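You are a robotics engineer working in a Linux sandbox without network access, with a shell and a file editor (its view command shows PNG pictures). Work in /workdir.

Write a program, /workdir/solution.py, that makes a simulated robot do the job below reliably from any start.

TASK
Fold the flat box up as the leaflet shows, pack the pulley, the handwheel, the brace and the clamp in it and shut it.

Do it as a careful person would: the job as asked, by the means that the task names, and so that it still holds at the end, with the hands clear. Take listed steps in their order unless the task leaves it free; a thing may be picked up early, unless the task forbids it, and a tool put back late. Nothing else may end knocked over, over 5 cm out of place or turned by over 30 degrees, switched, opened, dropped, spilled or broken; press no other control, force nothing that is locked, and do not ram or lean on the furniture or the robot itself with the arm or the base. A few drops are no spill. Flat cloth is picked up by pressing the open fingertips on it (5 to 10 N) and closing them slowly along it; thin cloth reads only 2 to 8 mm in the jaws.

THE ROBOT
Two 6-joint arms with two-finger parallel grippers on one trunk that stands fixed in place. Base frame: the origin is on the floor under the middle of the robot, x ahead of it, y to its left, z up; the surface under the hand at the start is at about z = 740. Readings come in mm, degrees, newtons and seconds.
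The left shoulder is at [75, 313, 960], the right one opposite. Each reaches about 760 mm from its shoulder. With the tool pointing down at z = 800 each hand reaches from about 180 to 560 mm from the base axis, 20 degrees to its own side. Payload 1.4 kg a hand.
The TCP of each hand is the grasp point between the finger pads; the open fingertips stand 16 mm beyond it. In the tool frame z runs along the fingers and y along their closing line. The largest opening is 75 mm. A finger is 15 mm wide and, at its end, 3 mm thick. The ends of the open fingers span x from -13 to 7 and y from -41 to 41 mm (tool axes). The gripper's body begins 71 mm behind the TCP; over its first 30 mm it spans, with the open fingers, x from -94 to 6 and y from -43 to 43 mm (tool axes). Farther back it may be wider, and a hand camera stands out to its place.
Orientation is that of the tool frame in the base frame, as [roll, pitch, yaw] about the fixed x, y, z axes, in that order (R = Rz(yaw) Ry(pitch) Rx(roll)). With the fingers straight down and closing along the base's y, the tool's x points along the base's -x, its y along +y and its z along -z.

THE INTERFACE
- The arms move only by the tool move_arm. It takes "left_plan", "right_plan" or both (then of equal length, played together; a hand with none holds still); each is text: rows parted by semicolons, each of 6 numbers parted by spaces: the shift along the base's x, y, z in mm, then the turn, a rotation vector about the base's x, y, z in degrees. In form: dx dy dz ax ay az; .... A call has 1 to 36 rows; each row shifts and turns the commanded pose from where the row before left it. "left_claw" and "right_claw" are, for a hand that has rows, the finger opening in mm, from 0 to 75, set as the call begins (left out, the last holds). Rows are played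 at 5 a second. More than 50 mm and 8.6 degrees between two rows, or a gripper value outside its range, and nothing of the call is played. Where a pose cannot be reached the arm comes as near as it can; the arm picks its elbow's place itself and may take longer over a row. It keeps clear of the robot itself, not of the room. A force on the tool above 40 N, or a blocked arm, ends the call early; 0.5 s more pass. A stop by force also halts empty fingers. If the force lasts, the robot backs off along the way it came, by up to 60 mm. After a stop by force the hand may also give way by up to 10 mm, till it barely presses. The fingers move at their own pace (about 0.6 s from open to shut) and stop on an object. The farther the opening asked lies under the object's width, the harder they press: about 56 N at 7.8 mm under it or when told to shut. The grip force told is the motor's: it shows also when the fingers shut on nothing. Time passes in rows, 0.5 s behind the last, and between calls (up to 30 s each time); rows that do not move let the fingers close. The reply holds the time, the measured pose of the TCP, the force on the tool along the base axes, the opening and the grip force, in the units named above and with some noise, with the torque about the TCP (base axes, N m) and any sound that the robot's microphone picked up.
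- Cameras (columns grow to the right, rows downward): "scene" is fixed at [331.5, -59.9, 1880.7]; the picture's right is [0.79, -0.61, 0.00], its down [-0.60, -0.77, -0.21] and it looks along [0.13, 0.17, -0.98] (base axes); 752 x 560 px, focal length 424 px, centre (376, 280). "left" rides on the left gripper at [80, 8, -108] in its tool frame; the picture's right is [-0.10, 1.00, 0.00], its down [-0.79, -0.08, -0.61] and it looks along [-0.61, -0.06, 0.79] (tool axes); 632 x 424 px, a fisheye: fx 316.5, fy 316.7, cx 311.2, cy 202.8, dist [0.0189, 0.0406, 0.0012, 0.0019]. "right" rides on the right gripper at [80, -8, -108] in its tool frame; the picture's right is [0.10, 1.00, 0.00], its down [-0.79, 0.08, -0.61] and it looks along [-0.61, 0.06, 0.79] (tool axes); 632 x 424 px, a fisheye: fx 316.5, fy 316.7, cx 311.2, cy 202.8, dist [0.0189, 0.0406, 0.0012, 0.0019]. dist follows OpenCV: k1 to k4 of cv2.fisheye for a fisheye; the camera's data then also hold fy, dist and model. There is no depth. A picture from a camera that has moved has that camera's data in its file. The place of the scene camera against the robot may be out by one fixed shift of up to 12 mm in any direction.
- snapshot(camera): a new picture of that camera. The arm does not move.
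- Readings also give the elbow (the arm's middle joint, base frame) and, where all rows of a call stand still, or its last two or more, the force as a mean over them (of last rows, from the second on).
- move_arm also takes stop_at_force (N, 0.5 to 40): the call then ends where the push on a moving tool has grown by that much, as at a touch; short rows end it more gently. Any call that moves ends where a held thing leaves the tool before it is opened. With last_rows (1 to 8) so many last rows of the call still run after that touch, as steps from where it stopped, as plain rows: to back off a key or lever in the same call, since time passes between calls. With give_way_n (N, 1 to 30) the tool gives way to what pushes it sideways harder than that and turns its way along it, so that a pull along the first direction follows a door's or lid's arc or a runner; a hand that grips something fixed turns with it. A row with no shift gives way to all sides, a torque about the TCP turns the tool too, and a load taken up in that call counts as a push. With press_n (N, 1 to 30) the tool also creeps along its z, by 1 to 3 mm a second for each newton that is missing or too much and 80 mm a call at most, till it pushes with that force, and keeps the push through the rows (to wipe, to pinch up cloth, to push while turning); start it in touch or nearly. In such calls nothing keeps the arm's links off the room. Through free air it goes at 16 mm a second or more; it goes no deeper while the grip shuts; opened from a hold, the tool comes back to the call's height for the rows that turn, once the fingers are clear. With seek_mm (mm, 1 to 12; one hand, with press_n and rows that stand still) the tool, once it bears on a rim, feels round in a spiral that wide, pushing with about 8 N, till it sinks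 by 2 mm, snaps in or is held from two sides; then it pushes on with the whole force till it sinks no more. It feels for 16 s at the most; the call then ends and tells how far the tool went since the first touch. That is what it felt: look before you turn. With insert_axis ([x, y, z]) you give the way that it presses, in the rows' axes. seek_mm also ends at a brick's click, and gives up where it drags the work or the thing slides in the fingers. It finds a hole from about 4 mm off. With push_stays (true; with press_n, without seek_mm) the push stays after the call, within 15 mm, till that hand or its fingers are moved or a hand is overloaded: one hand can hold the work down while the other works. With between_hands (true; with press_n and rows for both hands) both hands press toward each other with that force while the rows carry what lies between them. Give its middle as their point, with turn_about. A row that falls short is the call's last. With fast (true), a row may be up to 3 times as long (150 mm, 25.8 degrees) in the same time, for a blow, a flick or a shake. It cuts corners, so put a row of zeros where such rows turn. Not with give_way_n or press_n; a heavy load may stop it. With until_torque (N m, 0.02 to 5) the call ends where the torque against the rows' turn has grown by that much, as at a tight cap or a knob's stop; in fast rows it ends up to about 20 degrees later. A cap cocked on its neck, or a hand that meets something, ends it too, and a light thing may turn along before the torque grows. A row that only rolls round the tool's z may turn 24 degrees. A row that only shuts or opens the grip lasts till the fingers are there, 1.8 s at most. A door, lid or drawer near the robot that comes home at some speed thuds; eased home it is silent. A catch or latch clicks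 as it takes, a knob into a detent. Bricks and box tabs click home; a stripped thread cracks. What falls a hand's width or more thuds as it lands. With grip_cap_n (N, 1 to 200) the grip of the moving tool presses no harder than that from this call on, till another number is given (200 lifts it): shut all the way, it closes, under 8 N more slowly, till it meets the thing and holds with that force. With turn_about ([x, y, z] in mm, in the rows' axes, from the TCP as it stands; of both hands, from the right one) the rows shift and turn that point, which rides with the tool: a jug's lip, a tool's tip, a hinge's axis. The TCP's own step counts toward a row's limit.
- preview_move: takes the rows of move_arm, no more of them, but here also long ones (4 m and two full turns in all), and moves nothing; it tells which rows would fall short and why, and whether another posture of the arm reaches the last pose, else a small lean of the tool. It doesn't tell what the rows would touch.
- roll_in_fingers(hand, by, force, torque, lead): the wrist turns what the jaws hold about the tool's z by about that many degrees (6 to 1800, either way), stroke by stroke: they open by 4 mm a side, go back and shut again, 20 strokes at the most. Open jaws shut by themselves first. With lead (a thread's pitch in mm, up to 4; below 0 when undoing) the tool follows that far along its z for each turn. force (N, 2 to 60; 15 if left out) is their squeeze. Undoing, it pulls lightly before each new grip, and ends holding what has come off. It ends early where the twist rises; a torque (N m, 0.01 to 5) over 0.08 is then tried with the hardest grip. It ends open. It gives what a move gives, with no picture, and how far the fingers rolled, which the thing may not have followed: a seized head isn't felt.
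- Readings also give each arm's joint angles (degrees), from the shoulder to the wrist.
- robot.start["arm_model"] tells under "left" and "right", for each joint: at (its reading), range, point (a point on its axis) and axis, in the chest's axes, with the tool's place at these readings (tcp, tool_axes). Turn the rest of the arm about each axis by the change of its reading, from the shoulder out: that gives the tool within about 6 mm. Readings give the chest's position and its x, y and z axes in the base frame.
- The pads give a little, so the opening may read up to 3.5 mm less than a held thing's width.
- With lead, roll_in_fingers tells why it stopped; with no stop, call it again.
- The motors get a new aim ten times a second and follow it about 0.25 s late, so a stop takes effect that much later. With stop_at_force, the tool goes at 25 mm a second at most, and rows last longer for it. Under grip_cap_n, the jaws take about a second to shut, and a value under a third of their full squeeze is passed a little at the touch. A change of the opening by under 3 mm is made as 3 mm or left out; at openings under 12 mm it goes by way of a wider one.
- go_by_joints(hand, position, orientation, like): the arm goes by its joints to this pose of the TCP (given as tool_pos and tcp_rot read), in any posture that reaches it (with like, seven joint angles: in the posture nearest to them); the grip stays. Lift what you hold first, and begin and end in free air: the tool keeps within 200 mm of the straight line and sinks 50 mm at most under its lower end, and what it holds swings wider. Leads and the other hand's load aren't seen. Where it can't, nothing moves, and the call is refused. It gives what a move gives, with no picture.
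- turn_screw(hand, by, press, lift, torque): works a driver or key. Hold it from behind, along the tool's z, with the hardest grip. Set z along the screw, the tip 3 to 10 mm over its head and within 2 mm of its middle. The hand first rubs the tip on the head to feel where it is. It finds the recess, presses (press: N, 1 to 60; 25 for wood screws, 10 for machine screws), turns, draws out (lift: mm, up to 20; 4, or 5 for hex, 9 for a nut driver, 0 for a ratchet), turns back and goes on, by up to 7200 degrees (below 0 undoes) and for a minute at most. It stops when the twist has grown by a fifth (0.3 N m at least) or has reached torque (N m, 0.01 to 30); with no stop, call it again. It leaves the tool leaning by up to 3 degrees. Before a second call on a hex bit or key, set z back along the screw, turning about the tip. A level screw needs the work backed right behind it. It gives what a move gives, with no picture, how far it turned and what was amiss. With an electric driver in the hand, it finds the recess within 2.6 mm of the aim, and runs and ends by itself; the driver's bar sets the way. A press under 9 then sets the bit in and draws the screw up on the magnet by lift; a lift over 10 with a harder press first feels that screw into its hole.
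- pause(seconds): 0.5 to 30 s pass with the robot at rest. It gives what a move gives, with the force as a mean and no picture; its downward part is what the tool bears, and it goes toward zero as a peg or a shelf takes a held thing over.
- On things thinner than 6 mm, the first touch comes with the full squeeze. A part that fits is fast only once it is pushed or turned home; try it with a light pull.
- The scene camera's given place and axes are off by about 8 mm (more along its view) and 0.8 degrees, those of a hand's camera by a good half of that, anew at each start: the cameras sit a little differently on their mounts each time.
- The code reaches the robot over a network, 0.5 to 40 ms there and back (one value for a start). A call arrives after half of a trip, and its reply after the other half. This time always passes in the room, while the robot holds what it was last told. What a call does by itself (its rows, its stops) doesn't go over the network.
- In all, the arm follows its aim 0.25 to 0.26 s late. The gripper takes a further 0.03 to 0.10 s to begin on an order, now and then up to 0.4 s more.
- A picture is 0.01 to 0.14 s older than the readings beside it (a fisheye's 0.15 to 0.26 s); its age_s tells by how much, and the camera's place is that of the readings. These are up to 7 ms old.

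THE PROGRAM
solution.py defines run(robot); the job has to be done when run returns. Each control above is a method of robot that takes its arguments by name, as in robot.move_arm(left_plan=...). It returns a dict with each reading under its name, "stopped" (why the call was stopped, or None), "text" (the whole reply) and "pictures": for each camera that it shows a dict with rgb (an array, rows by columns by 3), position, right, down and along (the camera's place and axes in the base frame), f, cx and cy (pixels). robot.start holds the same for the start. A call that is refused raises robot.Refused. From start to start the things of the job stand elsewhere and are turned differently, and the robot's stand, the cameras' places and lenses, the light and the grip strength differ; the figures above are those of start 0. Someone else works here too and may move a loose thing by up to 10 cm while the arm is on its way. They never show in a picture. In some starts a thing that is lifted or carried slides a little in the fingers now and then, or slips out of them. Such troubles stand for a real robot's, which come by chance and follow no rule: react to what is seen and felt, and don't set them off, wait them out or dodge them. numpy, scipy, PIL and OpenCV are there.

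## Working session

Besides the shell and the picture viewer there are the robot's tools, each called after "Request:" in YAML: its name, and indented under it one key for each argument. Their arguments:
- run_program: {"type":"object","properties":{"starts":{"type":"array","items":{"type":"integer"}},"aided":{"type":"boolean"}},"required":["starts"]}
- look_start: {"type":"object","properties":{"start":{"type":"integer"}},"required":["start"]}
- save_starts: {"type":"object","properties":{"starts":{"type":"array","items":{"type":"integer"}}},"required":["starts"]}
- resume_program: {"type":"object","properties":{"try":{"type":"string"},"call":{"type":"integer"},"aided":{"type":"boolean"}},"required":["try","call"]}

Start 0 reads:
time_s: 0.0
left_tool_pos: [309.0, 547.2, 954.7]
left_tcp_rot: [179.4, 0.0, -179.8]
left_contact_force: [0.9, -1.2, 0.3]
left_torque: [0.01, -0.02, -0.01]
left_gripper_width: 75.0
left_grip_force: 0.1
left_joint angles: [-40.0, 24.6, 0.0, 80.3, 74.7, 90.4, -39.8]
left_elbow: [160.1, 384.0, 1200.1]
right_tool_pos: [311.3, -121.0, 953.9]
right_tcp_rot: [179.6, 0.0, -180.0]
right_contact_force: [-0.4, 0.0, -0.8]
right_torque: [-0.02, -0.02, 0.01]
right_gripper_width: 75.0
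right_grip_force: 0.0
right_joint angles: [31.1, 16.1, 0.0, 92.1, 71.6, 89.7, 31.1]
right_elbow: [140.0, -251.8, 1213.9]
chest position: [-0.0, 0.0, 959.8]
chest axes: [[1.0, 0.0, 0.0], [0.0, 1.0, 0.0], [0.0, 0.0, 1.0]]
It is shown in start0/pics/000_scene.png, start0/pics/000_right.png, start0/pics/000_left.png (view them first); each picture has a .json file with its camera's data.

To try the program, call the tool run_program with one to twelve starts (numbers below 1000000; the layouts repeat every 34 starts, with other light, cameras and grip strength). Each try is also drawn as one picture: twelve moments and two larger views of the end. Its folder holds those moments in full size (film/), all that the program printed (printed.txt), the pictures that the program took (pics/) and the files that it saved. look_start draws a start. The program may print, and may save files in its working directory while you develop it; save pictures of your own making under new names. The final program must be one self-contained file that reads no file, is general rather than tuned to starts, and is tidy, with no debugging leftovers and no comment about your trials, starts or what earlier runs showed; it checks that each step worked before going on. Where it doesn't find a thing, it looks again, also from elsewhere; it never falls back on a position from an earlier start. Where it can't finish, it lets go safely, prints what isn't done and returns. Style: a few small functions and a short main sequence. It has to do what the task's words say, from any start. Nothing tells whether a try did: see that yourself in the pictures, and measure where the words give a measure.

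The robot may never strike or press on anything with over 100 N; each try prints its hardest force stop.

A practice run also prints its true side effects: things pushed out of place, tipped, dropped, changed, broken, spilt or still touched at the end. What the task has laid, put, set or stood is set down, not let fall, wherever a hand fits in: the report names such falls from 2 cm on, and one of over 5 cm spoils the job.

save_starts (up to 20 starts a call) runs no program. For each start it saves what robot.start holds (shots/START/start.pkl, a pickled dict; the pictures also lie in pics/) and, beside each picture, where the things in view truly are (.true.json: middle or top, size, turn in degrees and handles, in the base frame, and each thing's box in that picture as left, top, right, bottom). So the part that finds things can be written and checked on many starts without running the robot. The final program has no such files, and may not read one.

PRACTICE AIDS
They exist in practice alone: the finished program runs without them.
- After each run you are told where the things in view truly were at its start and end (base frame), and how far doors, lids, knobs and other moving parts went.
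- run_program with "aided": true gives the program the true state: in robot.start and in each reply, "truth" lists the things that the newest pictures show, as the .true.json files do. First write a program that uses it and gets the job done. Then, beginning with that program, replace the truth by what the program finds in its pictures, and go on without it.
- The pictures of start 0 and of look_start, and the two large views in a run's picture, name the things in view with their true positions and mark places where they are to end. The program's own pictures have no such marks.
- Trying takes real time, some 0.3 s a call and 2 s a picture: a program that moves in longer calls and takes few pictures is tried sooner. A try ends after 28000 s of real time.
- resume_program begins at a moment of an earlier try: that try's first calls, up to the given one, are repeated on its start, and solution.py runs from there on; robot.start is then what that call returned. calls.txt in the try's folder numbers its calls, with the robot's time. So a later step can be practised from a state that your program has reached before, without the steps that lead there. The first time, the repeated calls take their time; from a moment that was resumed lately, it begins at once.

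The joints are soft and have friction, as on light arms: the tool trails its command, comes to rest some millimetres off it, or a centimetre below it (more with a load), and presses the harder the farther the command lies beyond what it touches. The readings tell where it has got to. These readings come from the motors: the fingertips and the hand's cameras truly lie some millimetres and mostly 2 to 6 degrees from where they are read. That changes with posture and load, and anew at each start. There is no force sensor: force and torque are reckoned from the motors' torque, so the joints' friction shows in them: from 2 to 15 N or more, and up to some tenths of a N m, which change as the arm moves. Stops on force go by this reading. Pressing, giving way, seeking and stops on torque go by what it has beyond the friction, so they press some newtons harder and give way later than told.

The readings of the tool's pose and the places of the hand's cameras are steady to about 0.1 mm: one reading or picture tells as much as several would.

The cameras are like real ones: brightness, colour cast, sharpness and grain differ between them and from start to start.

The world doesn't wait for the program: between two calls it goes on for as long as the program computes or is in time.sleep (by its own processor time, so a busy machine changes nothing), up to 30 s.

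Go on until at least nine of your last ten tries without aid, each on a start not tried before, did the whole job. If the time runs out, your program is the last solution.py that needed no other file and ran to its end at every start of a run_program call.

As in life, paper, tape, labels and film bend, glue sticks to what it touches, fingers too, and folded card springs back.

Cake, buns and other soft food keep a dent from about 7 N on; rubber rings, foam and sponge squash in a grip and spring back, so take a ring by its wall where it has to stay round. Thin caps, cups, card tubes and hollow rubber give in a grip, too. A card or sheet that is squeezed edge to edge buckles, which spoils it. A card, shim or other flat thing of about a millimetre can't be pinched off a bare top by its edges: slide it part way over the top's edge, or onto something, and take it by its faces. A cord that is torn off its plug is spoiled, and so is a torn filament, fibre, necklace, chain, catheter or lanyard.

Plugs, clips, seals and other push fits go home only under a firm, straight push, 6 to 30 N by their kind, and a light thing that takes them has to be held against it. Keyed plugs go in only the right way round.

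```bash
cd /workdir; ls -laR . | head -50; nproc; free -g; python3 -c "import sys, numpy, scipy, cv2; print(sys.version, numpy.__version__, scipy.__version__, cv2.__version__)"; pip list 2>/dev/null
```

```text
.:
total 16
drwxr-xr-x  4 agent agent 4096 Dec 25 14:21 .
drwxr-xr-x 22 root  root  4096 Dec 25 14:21 ..
drwxr-xr-x  2 agent agent 4096 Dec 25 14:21 pics
drwxr-xr-x  3 agent agent 4096 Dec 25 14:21 start0

./pics:
total 8
drwxr-xr-x 2 agent agent 4096 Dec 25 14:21 .
drwxr-xr-x 4 agent agent 4096 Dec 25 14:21 ..

./start0:
total 12
drwxr-xr-x 3 agent agent 4096 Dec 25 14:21 .
drwxr-xr-x 4 agent agent 4096 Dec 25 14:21 ..
drwxr-xr-x 2 agent agent 4096 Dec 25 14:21 pics

./start0/pics:
total 1448
drwxr-xr-x 2 agent agent   4096 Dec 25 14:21 .
drwxr-xr-x 3 agent agent   4096 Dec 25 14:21 ..
-rw-r--r-- 1 agent agent    270 Jan  1  1970 000_left.json
-rw-r--r-- 1 agent agent 331691 Jan  1  1970 000_left.png
-rw-r--r-- 1 agent agent    270 Jan  1  1970 000_right.json
-rw-r--r-- 1 agent agent 410311 Jan  1  1970 000_right.png
-rw-r--r-- 1 agent agent    196 Jan  1  1970 000_scene.json
-rw-r--r-- 1 agent agent 714736 Jan  1  1970 000_scene.png
2
               total        used        free      shared  buff/cache   available
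Mem:               3           0           3           0           0           3
Swap:              0           0           0
3.13.15 (main, Aug  5 2026, 12:25:43) [GCC 15.3.0] 2.3.5 1.16.1 4.12.0
```

View /workdir/start0/pics/000_scene.png

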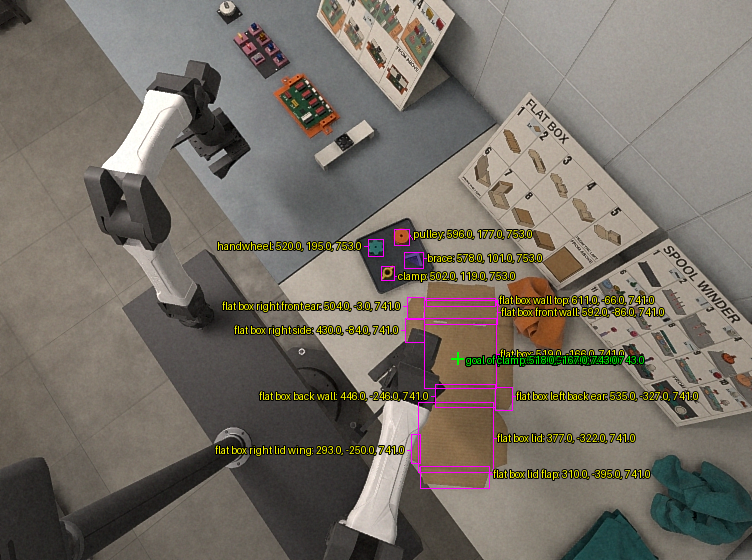

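View /workdir/start0/pics/000_right.png

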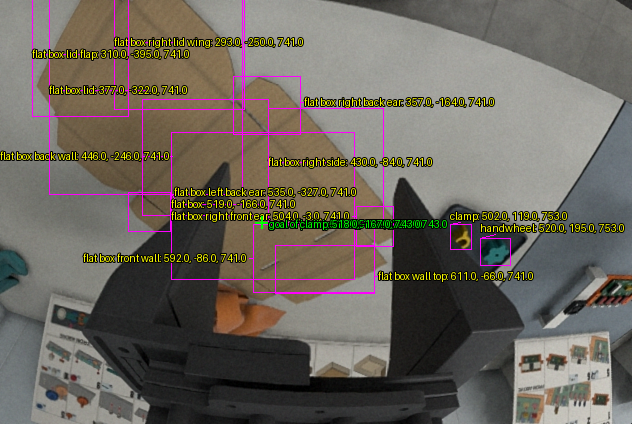

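View /workdir/start0/pics/000_left.png

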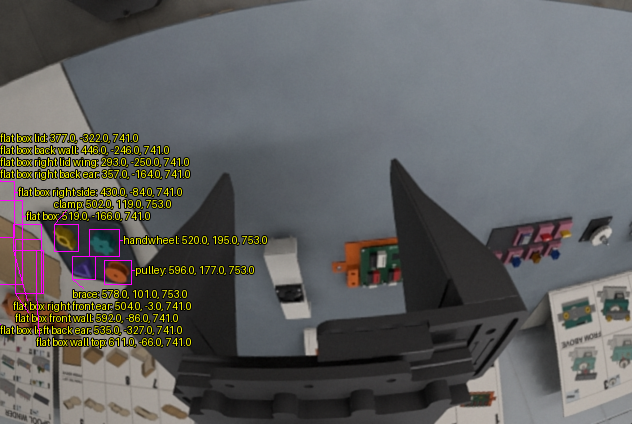

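Request:
save_starts:
  starts: [0,1,2,3,4,5,6,7,8,9,10,11,12,13,14,15,16,17,18,19]

```text
shots/0: start.pkl, pics/000_scene.true.json, pics/000_right.true.json, pics/000_left.true.json
shots/1: start.pkl, pics/000_scene.true.json, pics/000_right.true.json, pics/000_left.true.json
shots/2: start.pkl, pics/000_scene.true.json, pics/000_right.true.json, pics/000_left.true.json
shots/3: start.pkl, pics/000_scene.true.json, pics/000_right.true.json, pics/000_left.true.json
shots/4: start.pkl, pics/000_scene.true.json, pics/000_right.true.json, pics/000_left.true.json
shots/5: start.pkl, pics/000_scene.true.json, pics/000_right.true.json, pics/000_left.true.json
shots/6: start.pkl, pics/000_scene.true.json, pics/000_right.true.json, pics/000_left.true.json
shots/7: start.pkl, pics/000_scene.true.json, pics/000_right.true.json, pics/000_left.true.json
shots/8: start.pkl, pics/000_scene.true.json, pics/000_right.true.json, pics/000_left.true.json
shots/9: start.pkl, pics/000_scene.true.json, pics/000_right.true.json, pics/000_left.true.json
shots/10: start.pkl, pics/000_scene.true.json, pics/000_right.true.json, pics/000_left.true.json
shots/11: start.pkl, pics/000_scene.true.json, pics/000_right.true.json, pics/000_left.true.json
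shots/12: start.pkl, pics/000_scene.true.json, pics/000_right.true.json, pics/000_left.true.json
shots/13: start.pkl, pics/000_scene.true.json, pics/000_right.true.json, pics/000_left.true.json
shots/14: start.pkl, pics/000_scene.true.json, pics/000_right.true.json, pics/000_left.true.json
shots/15: start.pkl, pics/000_scene.true.json, pics/000_right.true.json, pics/000_left.true.json
shots/16: start.pkl, pics/000_scene.true.json, pics/000_right.true.json, pics/000_left.true.json
shots/17: start.pkl, pics/000_scene.true.json, pics/000_right.true.json, pics/000_left.true.json
shots/18: start.pkl, pics/000_scene.true.json, pics/000_right.true.json, pics/000_left.true.json
shots/19: start.pkl, pics/000_scene.true.json, pics/000_right.true.json, pics/000_left.true.json
```

```bash
cd /workdir; cat start0/pics/*.json; ls -R shots | head -40
```

```text
{"position": [230.1, 552.4, 1061.6], "right": [0.0932, 0.9956, 0.0093], "down": [0.7877, -0.0794, 0.611], "along": [0.609, -0.0496, -0.7916], "f": 316.5, "cx": 311.2, "cy": 202.8, "fy": 316.7, "dist": [0.0189, 0.0406, 0.0012, 0.0019], "model": "fisheye", "age_s": 0.192}{"position": [231.7, -129.1, 1061.7], "right": [-0.0983, 0.9952, 0.0063], "down": [0.7866, 0.0738, 0.6131], "along": [0.6096, 0.0652, -0.79], "f": 316.5, "cx": 311.2, "cy": 202.8, "fy": 316.7, "dist": [0.0189, 0.0406, 0.0012, 0.0019], "model": "fisheye", "age_s": 0.205}{"position": [331.5, -59.9, 1880.7], "right": [0.7889, -0.6145, 0.0], "down": [-0.6005, -0.7709, -0.2123], "along": [0.1305, 0.1675, -0.9772], "f": 424.3, "cx": 376.0, "cy": 280.0, "age_s": 0.036}shots:
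0
1
10
11
12
13
14
15
16
17
18
19
2
3
4
5
6
7
8
9

shots/0:
pics
start.pkl

shots/0/pics:
000_left.json
000_left.png
000_left.true.json
000_right.json
000_right.png
000_right.true.json
000_scene.json
000_scene.png
000_scene.true.json

shots/1:
pics
start.pkl
```

```bash
cd /workdir; cat shots/0/pics/000_scene.true.json; echo; python3 -c "
import pickle
s=pickle.load(open('shots/0/start.pkl','rb'))
for k,v in s.items():
    if k=='pictures':
        for c,p in v.items(): print(c,{a:(b if a!='rgb' else b.shape) for a,b in p.items()})
    else: print(k,repr(v))
"
```

```text
{"time_s": 0.0, "things": [{"name": "flat box", "centre": [519.0, -166.0, 741.0], "size": [193.0, 168.0, 3.0], "yaw": 138.0, "tilt": 0, "foot_top_z": [740.0, 743.0], "box": [424, 318, 496, 388]}, {"name": "pulley", "centre": [596.0, 177.0, 753.0], "size": [42.0, 42.0, 18.0], "yaw": 166.0, "tilt": 0, "foot_top_z": [744.0, 762.0], "box": [394, 229, 409, 245]}, {"name": "flat box inside", "top": [518.0, -167.0, 743.0], "size": [166.0, 131.0], "yaw": 138.0}, {"name": "handwheel", "centre": [520.0, 195.0, 753.0], "size": [44.0, 40.0, 18.0], "yaw": 176.0, "tilt": 0, "foot_top_z": [744.0, 762.0], "box": [368, 239, 383, 256]}, {"name": "brace", "centre": [578.0, 101.0, 753.0], "size": [40.0, 40.0, 18.0], "yaw": 158.0, "tilt": 0, "foot_top_z": [744.0, 762.0], "box": [404, 252, 423, 268]}, {"name": "clamp", "centre": [502.0, 119.0, 753.0], "size": [46.0, 26.0, 18.0], "yaw": -169.0, "tilt": 0, "foot_top_z": [744.0, 762.0], "box": [381, 266, 394, 280]}, {"name": "flat box right back ear", "centre": [357.0, -164.0, 741.0], "handles": [[347.0, -182.0, 741.0]], "moves": "turns", "axis": [-0.74, 0.67, 0.0], "pivot": [375.0, -144.0, 741.0], "now": 0.0, "shut_open": [90.0, 0.0]}, {"name": "flat box right side", "centre":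 [430.0, -84.0, 741.0], "moves": "turns", "axis": [0.67, 0.74, 0.0], "pivot": [448.0, -101.0, 741.0], "now": 0.0, "shut_open": [90.0, 0.0], "box": [405, 318, 424, 342]}, {"name": "flat box right lid wing", "centre": [293.0, -250.0, 741.0], "handles": [[276.0, -249.0, 741.0]], "moves": "turns", "axis": [0.67, 0.74, 0.0], "pivot": [309.0, -260.0, 741.0], "now": 0.0, "shut_open": [90.0, 0.0], "box": [411, 434, 420, 463]}, {"name": "flat box back wall", "centre": [446.0, -246.0, 741.0], "moves": "turns", "axis": [-0.74, 0.67, 0.0], "pivot": [462.0, -228.0, 741.0], "now": -0.0, "shut_open": [90.0, 0.0], "box": [435, 384, 495, 407]}, {"name": "flat box lid", "centre": [377.0, -322.0, 741.0], "moves": "turns", "axis": [-0.74, 0.67, 0.0], "pivot": [430.0, -263.0, 741.0], "now": 0.0, "shut_open": [90.0, 0.0], "box": [418, 402, 493, 472]}, {"name": "flat box right front ear", "centre": [504.0, -3.0, 741.0], "handles": [[523.0, 11.0, 741.0]], "moves": "turns", "axis": [0.74, -0.67, 0.0], "pivot": [484.0, -24.0, 741.0], "now": -0.0, "shut_open": [90.0, 0.0], "box": [407, 297, 424, 319]}, {"name": "flat box lid flap", "centre": [310.0, -395.0, 741.0], "handles": [[302.0, -404.0, 741.0]], "moves": "turns", "axis": [-0.74, 0.67, 0.0], "pivot": [323.0, -380.0, 741.0], "now": 0.0, "shut_open": [90.0, 0.0], "box": [420, 466, 489, 488]}, {"name": "flat box front wall", "centre": [592.0, -86.0, 741.0], "moves": "turns", "axis": [0.74, -0.67, 0.0], "pivot": [576.0, -104.0, 741.0], "now": -0.0, "shut_open": [90.0, 0.0], "box": [424, 300, 497, 324]}, {"name": "flat box left back ear", "centre": [535.0, -327.0, 741.0], "handles": [[514.0, -335.0, 741.0]], "moves": "turns", "axis": [-0.74, 0.67, 0.0], "pivot": [554.0, -307.0, 741.0], "now": 0.0, "shut_open": [90.0, 0.0], "box": [495, 387, 512, 410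]}, {"name": "flat box wall top", "centre": [611.0, -66.0, 741.0], "moves": "turns", "axis": [0.74, -0.67, 0.0], "pivot": [608.0, -68.0, 741.0], "now": 0.0, "shut_open": [90.0, 0.0], "box": [426, 298, 495, 306]}]}
stopped None
text 'time_s: 0.0\nleft_tool_pos: [309.0, 547.2, 954.7]\nleft_tcp_rot: [179.4, 0.0, -179.8]\nleft_contact_force: [0.9, -1.2, 0.3]\nleft_torque: [0.01, -0.02, -0.01]\nleft_gripper_width: 75.0\nleft_grip_force: 0.1\nleft_joint angles: [-40.0, 24.6, 0.0, 80.3, 74.7, 90.4, -39.8]\nleft_elbow: [160.1, 384.0, 1200.1]\nright_tool_pos: [311.3, -121.0, 953.9]\nright_tcp_rot: [179.6, 0.0, -180.0]\nright_contact_force: [-0.4, 0.0, -0.8]\nright_torque: [-0.02, -0.02, 0.01]\nright_gripper_width: 75.0\nright_grip_force: 0.0\nright_joint angles: [31.1, 16.1, 0.0, 92.1, 71.6, 89.7, 31.1]\nright_elbow: [140.0, -251.8, 1213.9]\nchest position: [-0.0, 0.0, 959.8]\nchest axes: [[1.0, 0.0, 0.0], [0.0, 1.0, 0.0], [0.0, 0.0, 1.0]]'
time_s 0.0
left_tool_pos [309.0, 547.2, 954.7]
left_tcp_rot [179.4, 0.0, -179.8]
left_contact_force [0.9, -1.2, 0.3]
left_torque [0.01, -0.02, -0.01]
left_gripper_width 75.0
left_grip_force 0.1
left_joint angles [-40.0, 24.6, 0.0, 80.3, 74.7, 90.4, -39.8]
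left_elbow [160.1, 384.0, 1200.1]
right_tool_pos [311.3, -121.0, 953.9]
right_tcp_rot [179.6, 0.0, -180.0]
right_contact_force [-0.4, 0.0, -0.8]
right_torque [-0.02, -0.02, 0.01]
right_gripper_width 75.0
right_grip_force 0.0
right_joint angles [31.1, 16.1, 0.0, 92.1, 71.6, 89.7, 31.1]
right_elbow [140.0, -251.8, 1213.9]
chest position [-0.0, 0.0, 959.8]
chest axes [[1.0, 0.0, 0.0], [0.0, 1.0, 0.0], [0.0, 0.0, 1.0]]
scene {'position': array([ 331.5,  -59.9, 1880.7]), 'right': array([ 0.7889, -0.6145,  0.    ]), 'down': array([-0.6005, -0.7709, -0.2123]), 'along': array([ 0.1305,  0.1675, -0.9772]), 'f': 424.3, 'cx': 376.0, 'cy': 280.0, 'age_s': 0.036, 'rgb': (560, 752, 3)}
right {'position': array([ 231.7, -129.1, 1061.7]), 'right': array([-0.0983,  0.9952,  0.0063]), 'down': array([0.7866, 0.0738, 0.6131]), 'along': array([ 0.6096,  0.0652, -0.79  ]), 'f': 316.5, 'cx': 311.2, 'cy': 202.8, 'fy': 316.7, 'dist': array([0.0189, 0.0406, 0.0012, 0.0019]), 'model': 'fisheye', 'age_s': 0.205, 'rgb': (424, 632, 3)}
left {'position': array([ 230.1,  552.4, 1061.6]), 'right': array([0.0932, 0.9956, 0.0093]), 'down': array([ 0.7877, -0.0794,  0.611 ]), 'along': array([ 0.609 , -0.0496, -0.7916]), 'f': 316.5, 'cx': 311.2, 'cy': 202.8, 'fy': 316.7, 'dist': array([0.0189, 0.0406, 0.0012, 0.0019]), 'model': 'fisheye', 'age_s': 0.192, 'rgb': (424, 632, 3)}
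arm_model {'left': {'at': [-40.0, 24.61, 0.0, 80.32, 74.73, 90.44, -39.76], 'range': [[-148.0, 173.0], [-88.0, 118.0], [0.0, 0.0], [2.0, 175.0], [-88.0, 88.0], [2.0, 178.0], [-118.0, 118.0]], 'point': [[60.0, 300.0, -40.9], [75.3, 312.8, 0.0], [75.3, 312.8, 0.0], [159.5, 383.5, 240.0], [352.7, 545.6, 234.9], [383.3, 571.3, 161.1], [353.0, 546.3, 125.6]], 'axis': [[0.0, 0.0, -1.0], [-0.6428, 0.766, 0.0], [0.0, 0.0, 0.0], [-0.6428, 0.766, 0.0], [-0.6428, 0.766, 0.0], [0.766, 0.6428, 0.0059], [0.0004, -0.0096, 1.0]], 'slides': [False, False, False, False, False, False, False], 'tcp': [309.0, 547.3, -5.4], 'tool_axes': [[-1.0, -0.0043, 0.0004], [-0.0043, 0.9999, 0.0096], [-0.0004, 0.0096, -1.0]]}, 'right': {'at': [31.08, 16.06, 0.0, 92.1, 71.61, 89.69, 31.06], 'range': [[-148.0, 173.0], [-88.0, 118.0], [0.0, 0.0], [2.0, 175.0], [-88.0, 88.0], [2.0, 178.0], [-118.0, 118.0]], 'point': [[60.0, -300.0, -40.9], [77.1, -289.7, 0.0], [77.1, -289.7, 0.0], [139.7, -252.0, 253.7], [355.1, -122.1, 234.4], [389.2, -101.6, 160.5], [355.4, -121.7, 125.1]], 'axis': [[0.0, 0.0, 1.0], [-0.5162, 0.8564, 0.0], [0.0, 0.0, 0.0], [-0.5162, 0.8564, 0.0], [-0.5162, 0.8564, 0.0], [-0.8564, -0.5162, -0.0041], [0.0007, 0.0067, -1.0]], 'slides': [False, False, False, False, False, False, False], 'tcp': [311.4, -120.9, -6.0], 'tool_axes': [[-1.0, -0.0004, -0.0007], [-0.0004, 1.0, 0.0067], [0.0007, 0.0067, -1.0]]}}
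```

Request:
save_starts:
  starts: [20,21,22,23,24,25,26,27,28,29,30,31,32,33]

```text
shots/20: start.pkl, pics/000_scene.true.json, pics/000_right.true.json, pics/000_left.true.json
shots/21: start.pkl, pics/000_scene.true.json, pics/000_right.true.json, pics/000_left.true.json
shots/22: start.pkl, pics/000_scene.true.json, pics/000_right.true.json, pics/000_left.true.json
shots/23: start.pkl, pics/000_scene.true.json, pics/000_right.true.json, pics/000_left.true.json
shots/24: start.pkl, pics/000_scene.true.json, pics/000_right.true.json, pics/000_left.true.json
shots/25: start.pkl, pics/000_scene.true.json, pics/000_right.true.json, pics/000_left.true.json
shots/26: start.pkl, pics/000_scene.true.json, pics/000_right.true.json, pics/000_left.true.json
shots/27: start.pkl, pics/000_scene.true.json, pics/000_right.true.json, pics/000_left.true.json
shots/28: start.pkl, pics/000_scene.true.json, pics/000_right.true.json, pics/000_left.true.json
shots/29: start.pkl, pics/000_scene.true.json, pics/000_right.true.json, pics/000_left.true.json
shots/30: start.pkl, pics/000_scene.true.json, pics/000_right.true.json, pics/000_left.true.json
shots/31: start.pkl, pics/000_scene.true.json, pics/000_right.true.json, pics/000_left.true.json
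shots/32: start.pkl, pics/000_scene.true.json, pics/000_right.true.json, pics/000_left.true.json
shots/33: start.pkl, pics/000_scene.true.json, pics/000_right.true.json, pics/000_left.true.json
```

```bash
cd /workdir; mkdir -p dev view; cat > dev/montage.py <<'E'
import pickle, numpy as np, cv2, json
ims=[]
for i in range(34):
    s=pickle.load(open(f'shots/{i}/start.pkl','rb'))
    im=s['pictures']['scene']['rgb'][:,:,::-1].copy()
    cv2.putText(im,str(i),(10,40),0,1.3,(0,255,255),3)
    ims.append(im)
    T={}
    for c in ['scene','left','right']:
        for t in json.load(open(f'shots/{i}/pics/000_{c}.true.json'))['things']: T[t['name']]=t
    b=T['flat box']; ins=T['flat box inside']
    lid=np.array(T['flat box lid']['centre'])-b['centre']
    print(i,im.shape,b['centre'],b['size'],b['yaw'],ins['size'],'lid dir',round(np.degrees(np.arctan2(lid[1],lid[0]))),[ (n,t['centre'][:2]) for n,t in T.items() if not n.startswith('flat')], s['left_tool_pos'],s['right_tool_pos'],s['chest position'])
for k in range(0,34,6):
    g=ims[k:k+6]
    g=[cv2.resize(x,(752,560)) for x in g]
    while len(g)<6: g.append(np.zeros_like(g[0]))
    cv2.imwrite(f'view/m{k//6}.jpg',np.vstack([np.hstack(g[:3]),np.hstack(g[3:])]))
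E
python3 dev/montage.py
```

```text
0 (560, 752, 3) [519.0, -166.0, 741.0] [193.0, 168.0, 3.0] 138.0 [166.0, 131.0] lid dir -132 [('pulley', [596.0, 177.0]), ('handwheel', [520.0, 195.0]), ('brace', [578.0, 101.0]), ('clamp', [502.0, 119.0])] [309.0, 547.2, 954.7] [311.3, -121.0, 953.9] [-0.0, 0.0, 959.8]Traceback (most recent call last):
  File "/workdir/dev/montage.py", line 12, in <module>
    lid=np.array(T['flat box lid']['centre'])-b['centre']
                 ~^^^^^^^^^^^^^^^^
KeyError: 'flat box lid'
```

```bash
cd /workdir; cat > dev/montage.py <<'E'
import pickle, numpy as np, cv2, json
ims=[]
for i in range(34):
    s=pickle.load(open(f'shots/{i}/start.pkl','rb'))
    im=s['pictures']['scene']['rgb'][:,:,::-1].copy()
    cv2.putText(im,str(i),(10,40),0,1.3,(0,255,255),3)
    ims.append(im)
    T={}
    for c in ['scene','left','right']:
        for t in json.load(open(f'shots/{i}/pics/000_{c}.true.json'))['things']: T[t['name']]=t
    b=T['flat box']; ins=T.get('flat box inside',{'size':None})
    lid=np.array(T['flat box back wall']['centre'])-b['centre'] if 'flat box back wall' in T else [0,0]
    print(i,b['centre'],b['size'],b['yaw'],ins['size'],'lid dir',round(np.degrees(np.arctan2(lid[1],lid[0]))),[ (n,t['centre'][:2]) for n,t in T.items() if not n.startswith('flat')], s['left_tool_pos'],s['right_tool_pos'],s['chest position'][2])
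for k in range(0,34,6):
    g=ims[k:k+6]
    g=[cv2.resize(x,(752,560)) for x in g]
    while len(g)<6: g.append(np.zeros_like(g[0]))
    cv2.imwrite(f'view/m{k//6}.jpg',np.vstack([np.hstack(g[:3]),np.hstack(g[3:])]))
E
python3 dev/montage.py | sed 's/\.0//g'
```

```text
0 [519, -166, 741] [193, 168, 3] 138 [166, 131] lid dir -132 [('pulley', [596, 177]), ('handwheel', [520, 195]), ('brace', [578, 101]), ('clamp', [502, 119])] [309, 547.2, 954.7] [311.3, -121, 953.9] 959.8
1 [436, -255, 741] [193, 168, 3] -149 [166, 131] lid dir -59 [('pulley', [416, 106]), ('handwheel', [389, 33]), ('brace', [489, 79]), ('clamp', [462, 6]), ('order tray', [439, 56])] [313.1, 115.3, 953.1] [357.9, -166.6, 952.7] 960
2 [381, -256, 741] [193, 168, 3] -140 [166, 131] lid dir -50 [('pulley', [374, 225]), ('handwheel', [296, 225]), ('brace', [374, 147]), ('clamp', [296, 147]), ('order tray', [335, 186])] [315.9, 106.4, 953.8] [313.3, -118.1, 953.5] 960.1
3 [305, -141, 741] [193, 168, 3] 159 [166, 131] lid dir -111 [('pulley', [373, 259]), ('handwheel', [298, 282]), ('brace', [350, 184]), ('clamp', [275, 207]), ('order tray', [324, 233])] [341.9, 272.7, 953.5] [324.4, -79.8, 953.9] 960.2
4 [480, -304, 742] [193, 168, 3] -19 [166, 131] lid dir 71 [('pulley', [301, 204]), ('handwheel', [303, 127]), ('brace', [379, 207]), ('clamp', [381, 129]), ('order tray', [341, 167])] [310, 125.6, 989.7] [353.2, -175.9, 953.8] 960.1
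5 [483, -30, 741] [193, 168, 3] 174 [166, 131] lid dir -96 [('pulley', [395, 237]), ('handwheel', [465, 272]), ('brace', [360, 306]), ('clamp', [429, 342]), ('order tray', [412, 289])] [339.8, 283.4, 953] [271.8, -33, 952.7] 960.2
6 [456, -202, 741] [193, 168, 3] 162 [166, 131] lid dir -108 [('pulley', [472, 109]), ('handwheel', [528, 164]), ('brace', [417, 165]), ('clamp', [473, 220]), ('order tray', [472, 165])] [357.3, 166.5, 953.8] [312.7, -113.3, 954.4] 960.1
7 [379, -200, 741] [193, 168, 3] 155 [166, 131] lid dir -115 [('pulley', [414, 256]), ('handwheel', [369, 193]), ('brace', [477, 211]), ('clamp', [432, 148]), ('order tray', [423, 202])] [337.3, 203, 953.1] [267.9, -56.1, 952.7] 960
8 [408, -309, 742] [193, 168, 3] -145 [166, 131] lid dir -55 [('pulley', [529, 67]), ('handwheel', [457, 98]), ('brace', [497, -4]), ('clamp', [426, 27]), ('fan carrier', [536, 439])] [291.8, 411.7, 952.1] [299.1, -257.2, 1026.7] 959.8
9 [413, -262, 741] [193, 168, 3] -170 [166, 131] lid dir -80 [('pulley', [440, -6]), ('handwheel', [517, 11]), ('brace', [424, 70]), ('clamp', [500, 87]), ('fan carrier', [536, 439])] [365.8, 465.5, 951.9] [323.2, -226.6, 991.9] 960
10 [324, -263, 741] [193, 168, 3] -167 [166, 131] lid dir -77 [('pulley', [377, 129]), ('handwheel', [426, 69]), ('brace', [437, 179]), ('clamp', [486, 119]), ('order tray', [431, 124])] [321.6, 90.8, 974.4] [324.4, -225.1, 952.8] 960
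11 [421, -280, 741] [193, 168, 3] -126 [166, 131] lid dir -36 [('pulley', [566, 168]), ('handwheel', [522, 232]), ('brace', [502, 124]), ('clamp', [458, 188]), ('fan carrier', [636, 489]), ('order tray', [512, 178])] [268.2, 457.7, 953.6] [255.2, -97.3, 1011.8] 960.1
12 [458, -187, 742] [193, 168, 3] -172 [166, 131] lid dir -81 [('pulley', [444, 338]), ('handwheel', [424, 263]), ('brace', [520, 318]), ('clamp', [499, 242]), ('fan carrier', [536, 589])] [228.9, 500.4, 953.4] [321.6, -93.5, 953.8] 959.9
13 [467, -256, 741] [193, 168, 3] -36 [166, 131] lid dir 54 [('pulley', [596, 115]), ('handwheel', [589, 192]), ('brace', [518, 108]), ('clamp', [511, 186])] [268.4, 452.8, 990.2] [286, -172, 1011.7] 960.2
14 [355, -257, 742] [193, 168, 3] -130 [166, 131] lid dir -40 [('pulley', [508, 94]), ('handwheel', [501, 172]), ('brace', [430, 87]), ('clamp', [423, 165]), ('fan carrier', [536, 489])] [274, 443.5, 1005] [309.4, -127.2, 983.9] 959.9
15 [469, -153, 741] [193, 168, 3] 161 [166, 131] lid dir -109 [('pulley', [530, 263]), ('handwheel', [459, 230]), ('brace', [563, 192]), ('clamp', [492, 159])] [241.4, 483.1, 1014.3] [311.6, -121.1, 990.7] 960
16 [467, -121, 742] [193, 168, 3] 154 [166, 131] lid dir -115 [('pulley', [488, 258]), ('handwheel', [411, 268]), ('brace', [478, 181]), ('clamp', [401, 191]), ('order tray', [445, 225])] [313.3, 240, 1025.2] [325, -77, 954] 960.1
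17 [327, -168, 741] [193, 168, 3] -179 [166, 131] lid dir -89 [('pulley', [322, 108]), ('handwheel', [398, 92]), ('brace', [338, 184]), ('clamp', [414, 169]), ('order tray', [368, 138])] [309.3, 126.1, 953.9] [352.3, -179.1, 953.7] 960.1
18 [517, -354, 741] [193, 168, 3] -161 [166, 131] lid dir -71 [('pulley', [380, 63]), ('handwheel', [350, -8]), ('brace', [452, 33]), ('clamp', [422, -39]), ('order tray', [401, 12])] [324.1, 83.9, 953.5] [313.1, -241.5, 977.6] 960.1
19 [372, -102, 742] [193, 168, 3] -135 [166, 131] lid dir -45 [('pulley', [441, 287]), ('handwheel', [493, 228]), ('brace', [499, 339]), ('clamp', [551, 281])] [212.6, 511.1, 979.6] [269.5, -47.7, 953.5] 959.9
20 [472, -234, 741] [193, 168, 3] -158 [166, 131] lid dir -68 [('pulley', [520, 214]), ('handwheel', [489, 143]), ('brace', [592, 183]), ('clamp', [560, 111]), ('order tray', [540, 163])] [263.7, 460, 1001] [314.4, -112.8, 954.1] 959.9
21 [365, -169, 741] [193, 168, 3] -159 [166, 131] lid dir -69 [('pulley', [385, 188]), ('handwheel', [316, 151]), ('brace', [421, 119]), ('clamp', [352, 82]), ('order tray', [369, 135])] [295.3, 157, 1025.6] [267, -58.5, 1006.6] 960
22 [325, -260, 741] [193, 168, 3] 166 [166, 131] lid dir -104 [('pulley', [354, 127]), ('handwheel', [276, 121]), ('brace', [359, 49]), ('clamp', [281, 44]), ('order tray', [318, 85])] [267.2, 56.2, 986] [308.7, -245.7, 1020.1] 960
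23 [378, -113, 741] [193, 168, 3] -142 [166, 131] lid dir -51 [('pulley', [351, 199]), ('handwheel', [427, 216]), ('brace', [334, 275]), ('clamp', [410, 292]), ('order tray', [380, 246])] [298, 259.1, 977.3] [269.1, -49.1, 953.9] 959.9
24 [478, -169, 741] [193, 168, 3] 160 [166, 131] lid dir -110 [('pulley', [633, 215]), ('handwheel', [555, 213]), ('brace', [634, 137]), ('clamp', [556, 135])] [253.4, 475.3, 953.9] [357.9, -167.7, 953.9] 960
25 [354, -128, 741] [193, 168, 3] -143 [166, 131] lid dir -52 [('pulley', [525, 358]), ('handwheel', [458, 398]), ('brace', [484, 291]), ('clamp', [418, 332])] [272.4, 285.6, 1020.6] [269, -48.2, 953.6] 959.9
26 [503, -153, 742] [193, 168, 3] -136 [166, 131] lid dir -47 [('pulley', [486, 290]), ('handwheel', [518, 219]), ('brace', [557, 323]), ('clamp', [590, 252])] [229.8, 492.9, 1018] [258.3, -88.1, 1003.7] 960.1
27 [369, -207, 741] [193, 168, 3] 162 [166, 131] lid dir -108 [('pulley', [520, 119]), ('handwheel', [492, 192]), ('brace', [447, 91]), ('clamp', [419, 164])] [264.5, 458.7, 998.6] [316.7, -106.7, 954.1] 959.9
28 [358, -179, 741] [193, 168, 3] 148 [166, 131] lid dir -122 [('pulley', [515, 179]), ('handwheel', [461, 235]), ('brace', [459, 125]), ('clamp', [405, 181]), ('order tray', [460, 180])] [354.7, 173.6, 954] [266, -66.2, 1000.2] 960.3
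29 [499, -370, 742] [193, 168, 3] -5 [166, 131] lid dir 85 [('pulley', [408, 158]), ('handwheel', [339, 195]), ('brace', [372, 89]), ('clamp', [303, 126]), ('fan carrier', [586, 439])] [286.4, 422.7, 983.2] [347.9, -186.3, 953.8] 959.9
30 [486, -251, 742] [193, 168, 3] -177 [166, 131] lid dir -87 [('pulley', [490, 118]), ('handwheel', [550, 168]), ('brace', [440, 178]), ('clamp', [500, 228]), ('order tray', [495, 173])] [361.9, 159.4, 952.7] [296.5, -152.6, 1024.8] 959.8
31 [379, -100, 741] [193, 168, 3] 162 [166, 131] lid dir -108 [('pulley', [329, 195]), ('handwheel', [406, 182]), ('brace', [341, 272]), ('clamp', [418, 259]), ('order tray', [373, 227])] [316.7, 238.6, 992.9] [271.4, -27.5, 952.7] 960.1
32 [429, -92, 741] [193, 168, 3] -71 [166, 131] lid dir 19 [('pulley', [426, 138]), ('handwheel', [475, 199]), ('brace', [365, 187]), ('clamp', [414, 248]), ('order tray', [420, 193])] [295.8, 154, 977.9] [269.7, -39.9, 953.8] 960.2
33 [465, -278, 743] [193, 168, 3] -173 [166, 131] lid dir -83 [('pulley', [322, 182]), ('handwheel', [246, 164]), ('brace', [340, 106]), ('clamp', [264, 88]), ('order tray', [293, 135])] [268.2, 55.7, 953.7] [283.4, -176.6, 1010.1] 959.9
```

View /workdir/view/m0.jpg

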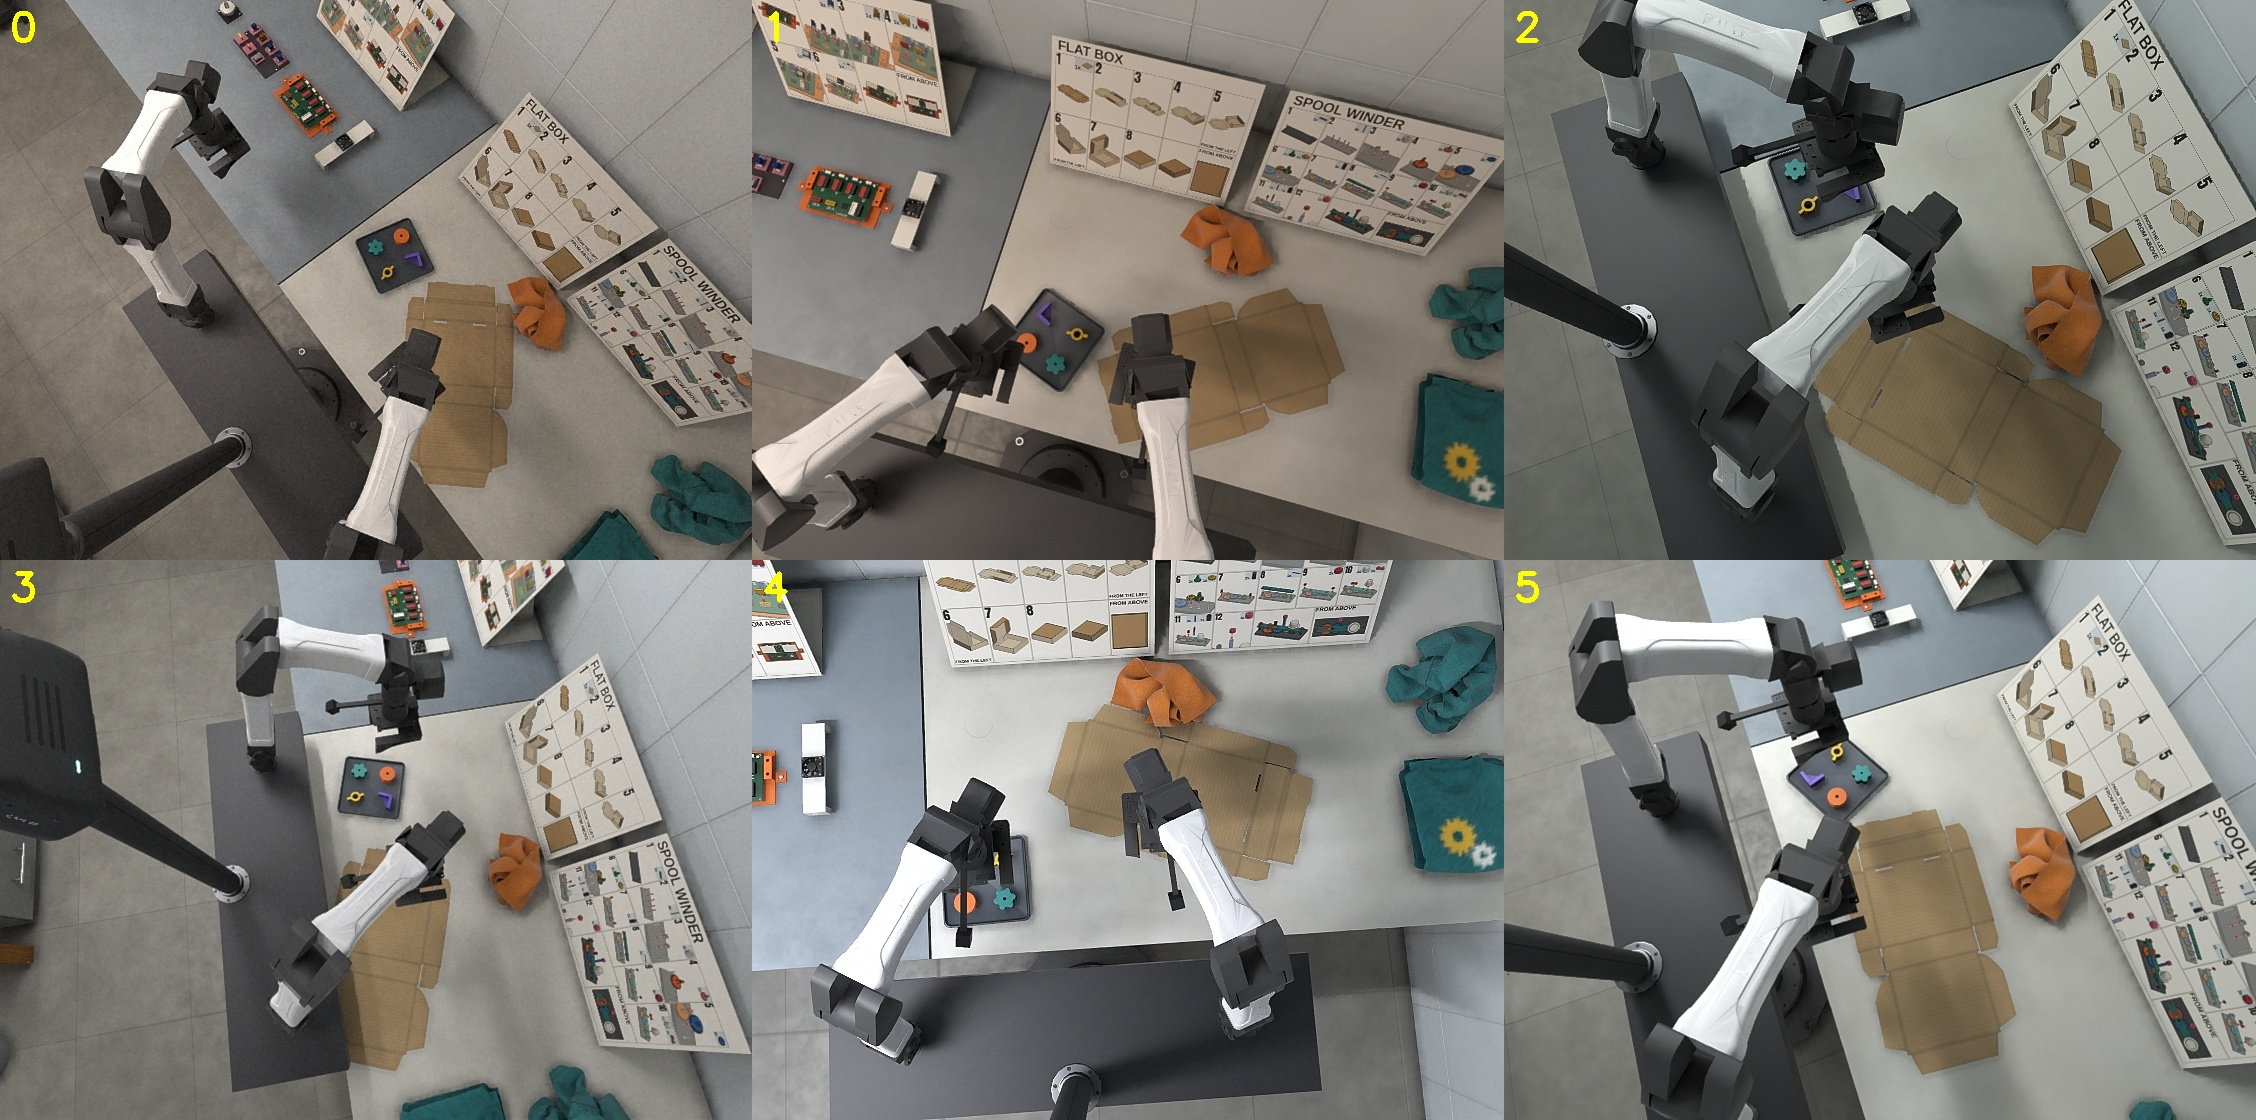

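View /workdir/view/m1.jpg

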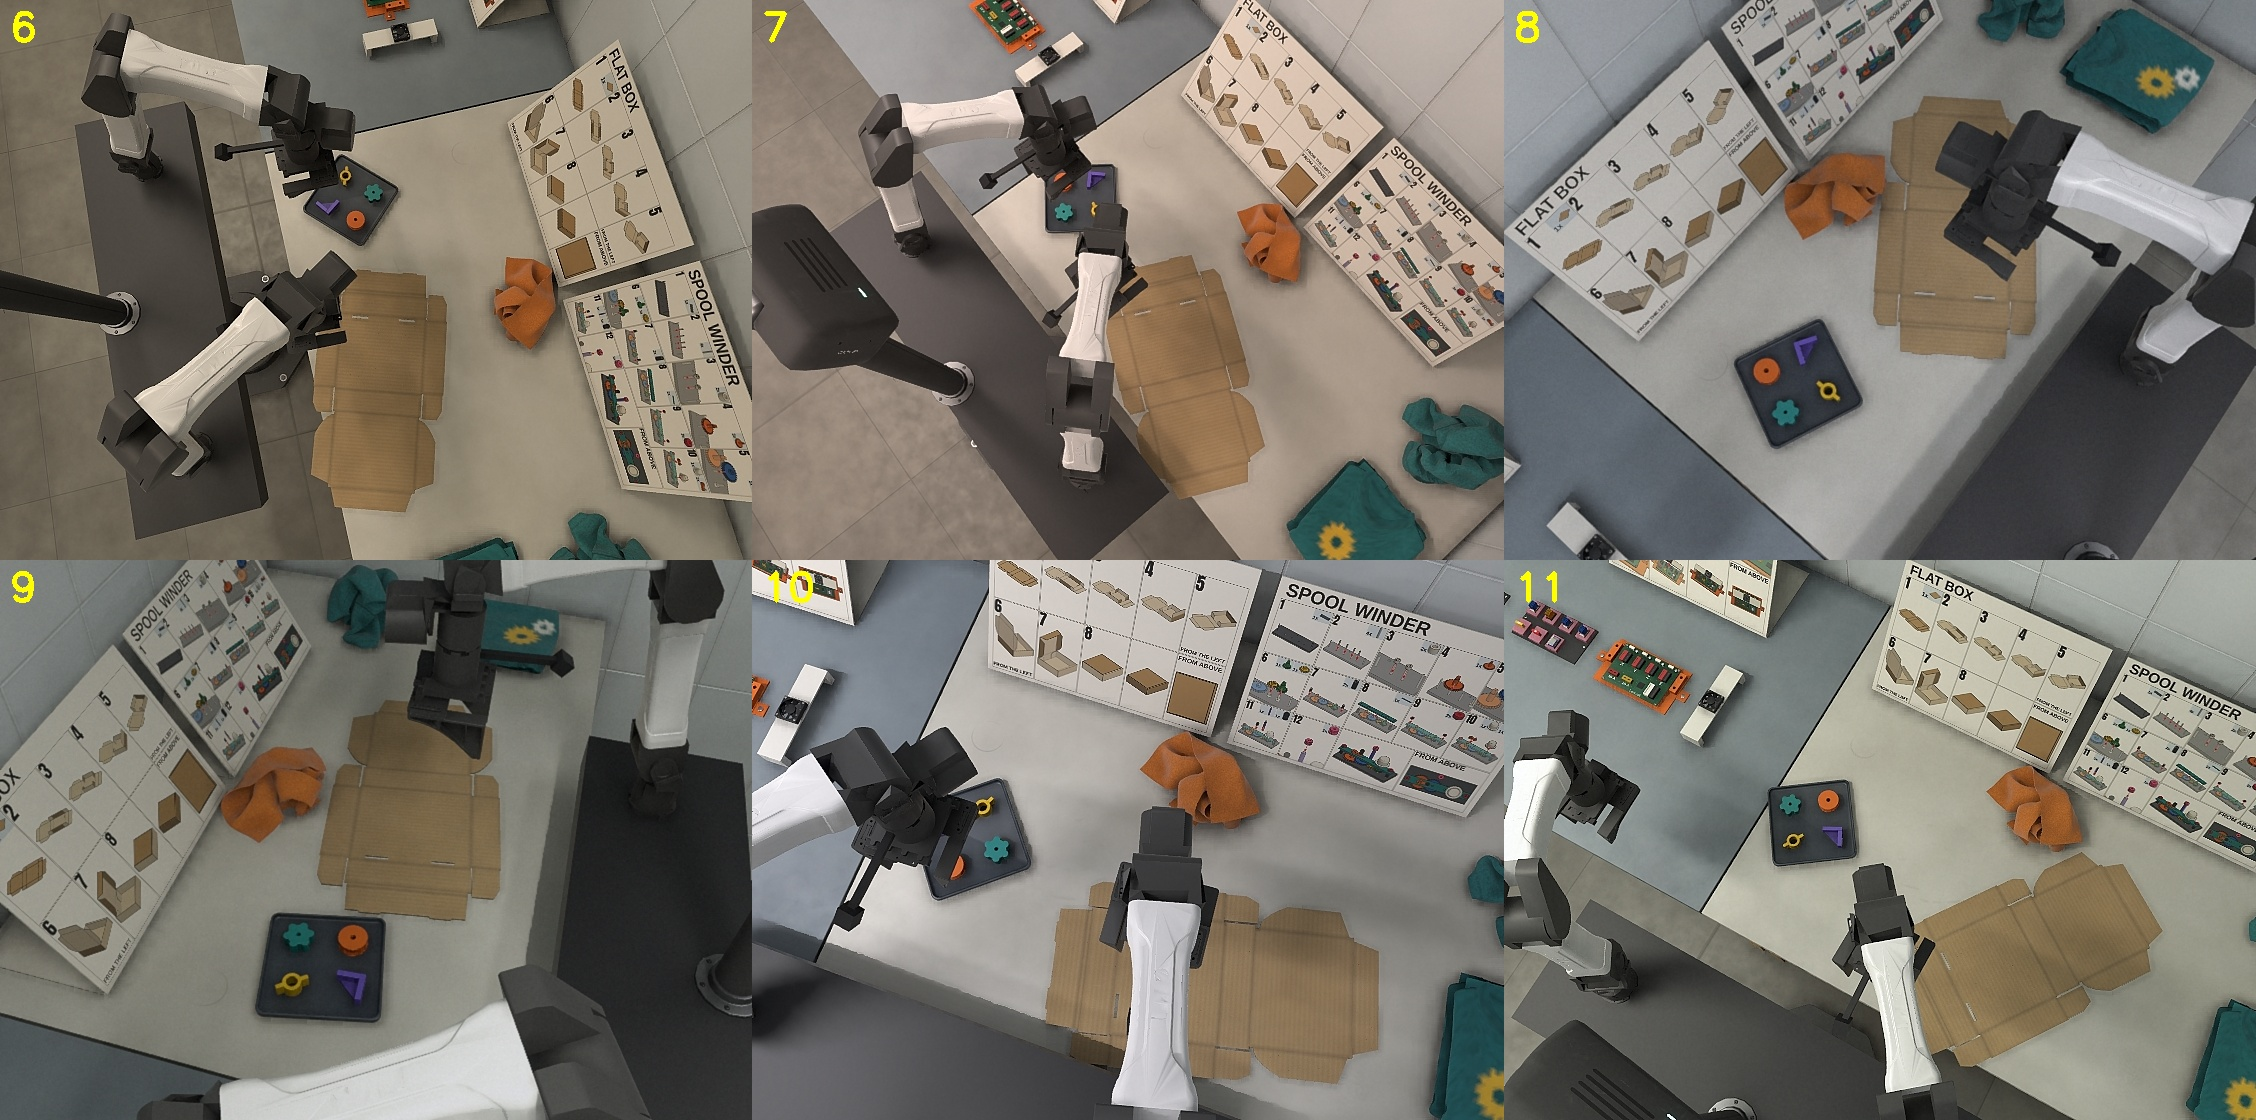

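```bash
cd /workdir; cat > dev/common.py <<'E'
import pickle, json, numpy as np, cv2
def load(i):
    s=pickle.load(open(f'/workdir/shots/{i}/start.pkl','rb'))
    T={}
    for c in ['scene','left','right']:
        for t in json.load(open(f'/workdir/shots/{i}/pics/000_{c}.true.json'))['things']: T[t['name']]=t
    return s,T
def project(cam,P):
    P=np.asarray(P,float)
    d=P-np.asarray(cam['position'],float)
    x=d@np.asarray(cam['right']);y=d@np.asarray(cam['down']);z=d@np.asarray(cam['along'])
    if 'dist' in cam:
        r=np.hypot(x,y)+1e-9; th=np.arctan2(r,z); k=cam['dist']; t2=th*th
        td=th*(1+t2*(k[0]+t2*(k[1]+t2*(k[2]+t2*k[3]))))
        return np.stack([cam['cx']+cam['f']*td*x/r,cam['cy']+cam['fy']*td*y/r],-1)
    return np.stack([cam['cx']+cam['f']*x/z,cam['cy']+cam['f']*y/z],-1)
def topview(cam,x0=100,x1=850,y0=-750,y1=500,z=742,s=1.0):
    xs=np.arange(x1,x0,-1/s); ys=np.arange(y1,y0,-1/s)
    X,Y=np.meshgrid(xs,ys,indexing='ij')
    uv=project(cam,np.stack([X,Y,np.full_like(X,z)],-1)).astype(np.float32)
    return cv2.remap(cam['rgb'],uv[...,0],uv[...,1],cv2.INTER_CUBIC)
E
cat > dev/top.py <<'E'
import sys; sys.path.insert(0,'dev')
from common import *
ims=[]
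for i in range(34):
    s,T=load(i)
    im=topview(s['pictures']['scene'],x0=0,s=0.4)[:,:,::-1].copy()
    cv2.putText(im,str(i),(10,30),0,1,(0,255,255),2)
    for y in (300,-300): cv2.circle(im,(int((500-y)*.4),int((850-60)*.4)),6,(0,0,255),-1)
    ims.append(im)
while len(ims)%4: ims.append(np.zeros_like(ims[0]))
rows=[np.hstack(ims[k:k+4]) for k in range(0,len(ims),4)]
cv2.imwrite('view/t0.jpg',np.vstack(rows[:5])); cv2.imwrite('view/t1.jpg',np.vstack(rows[5:]))
E
python3 dev/top.py
```

```text
(no output)
```

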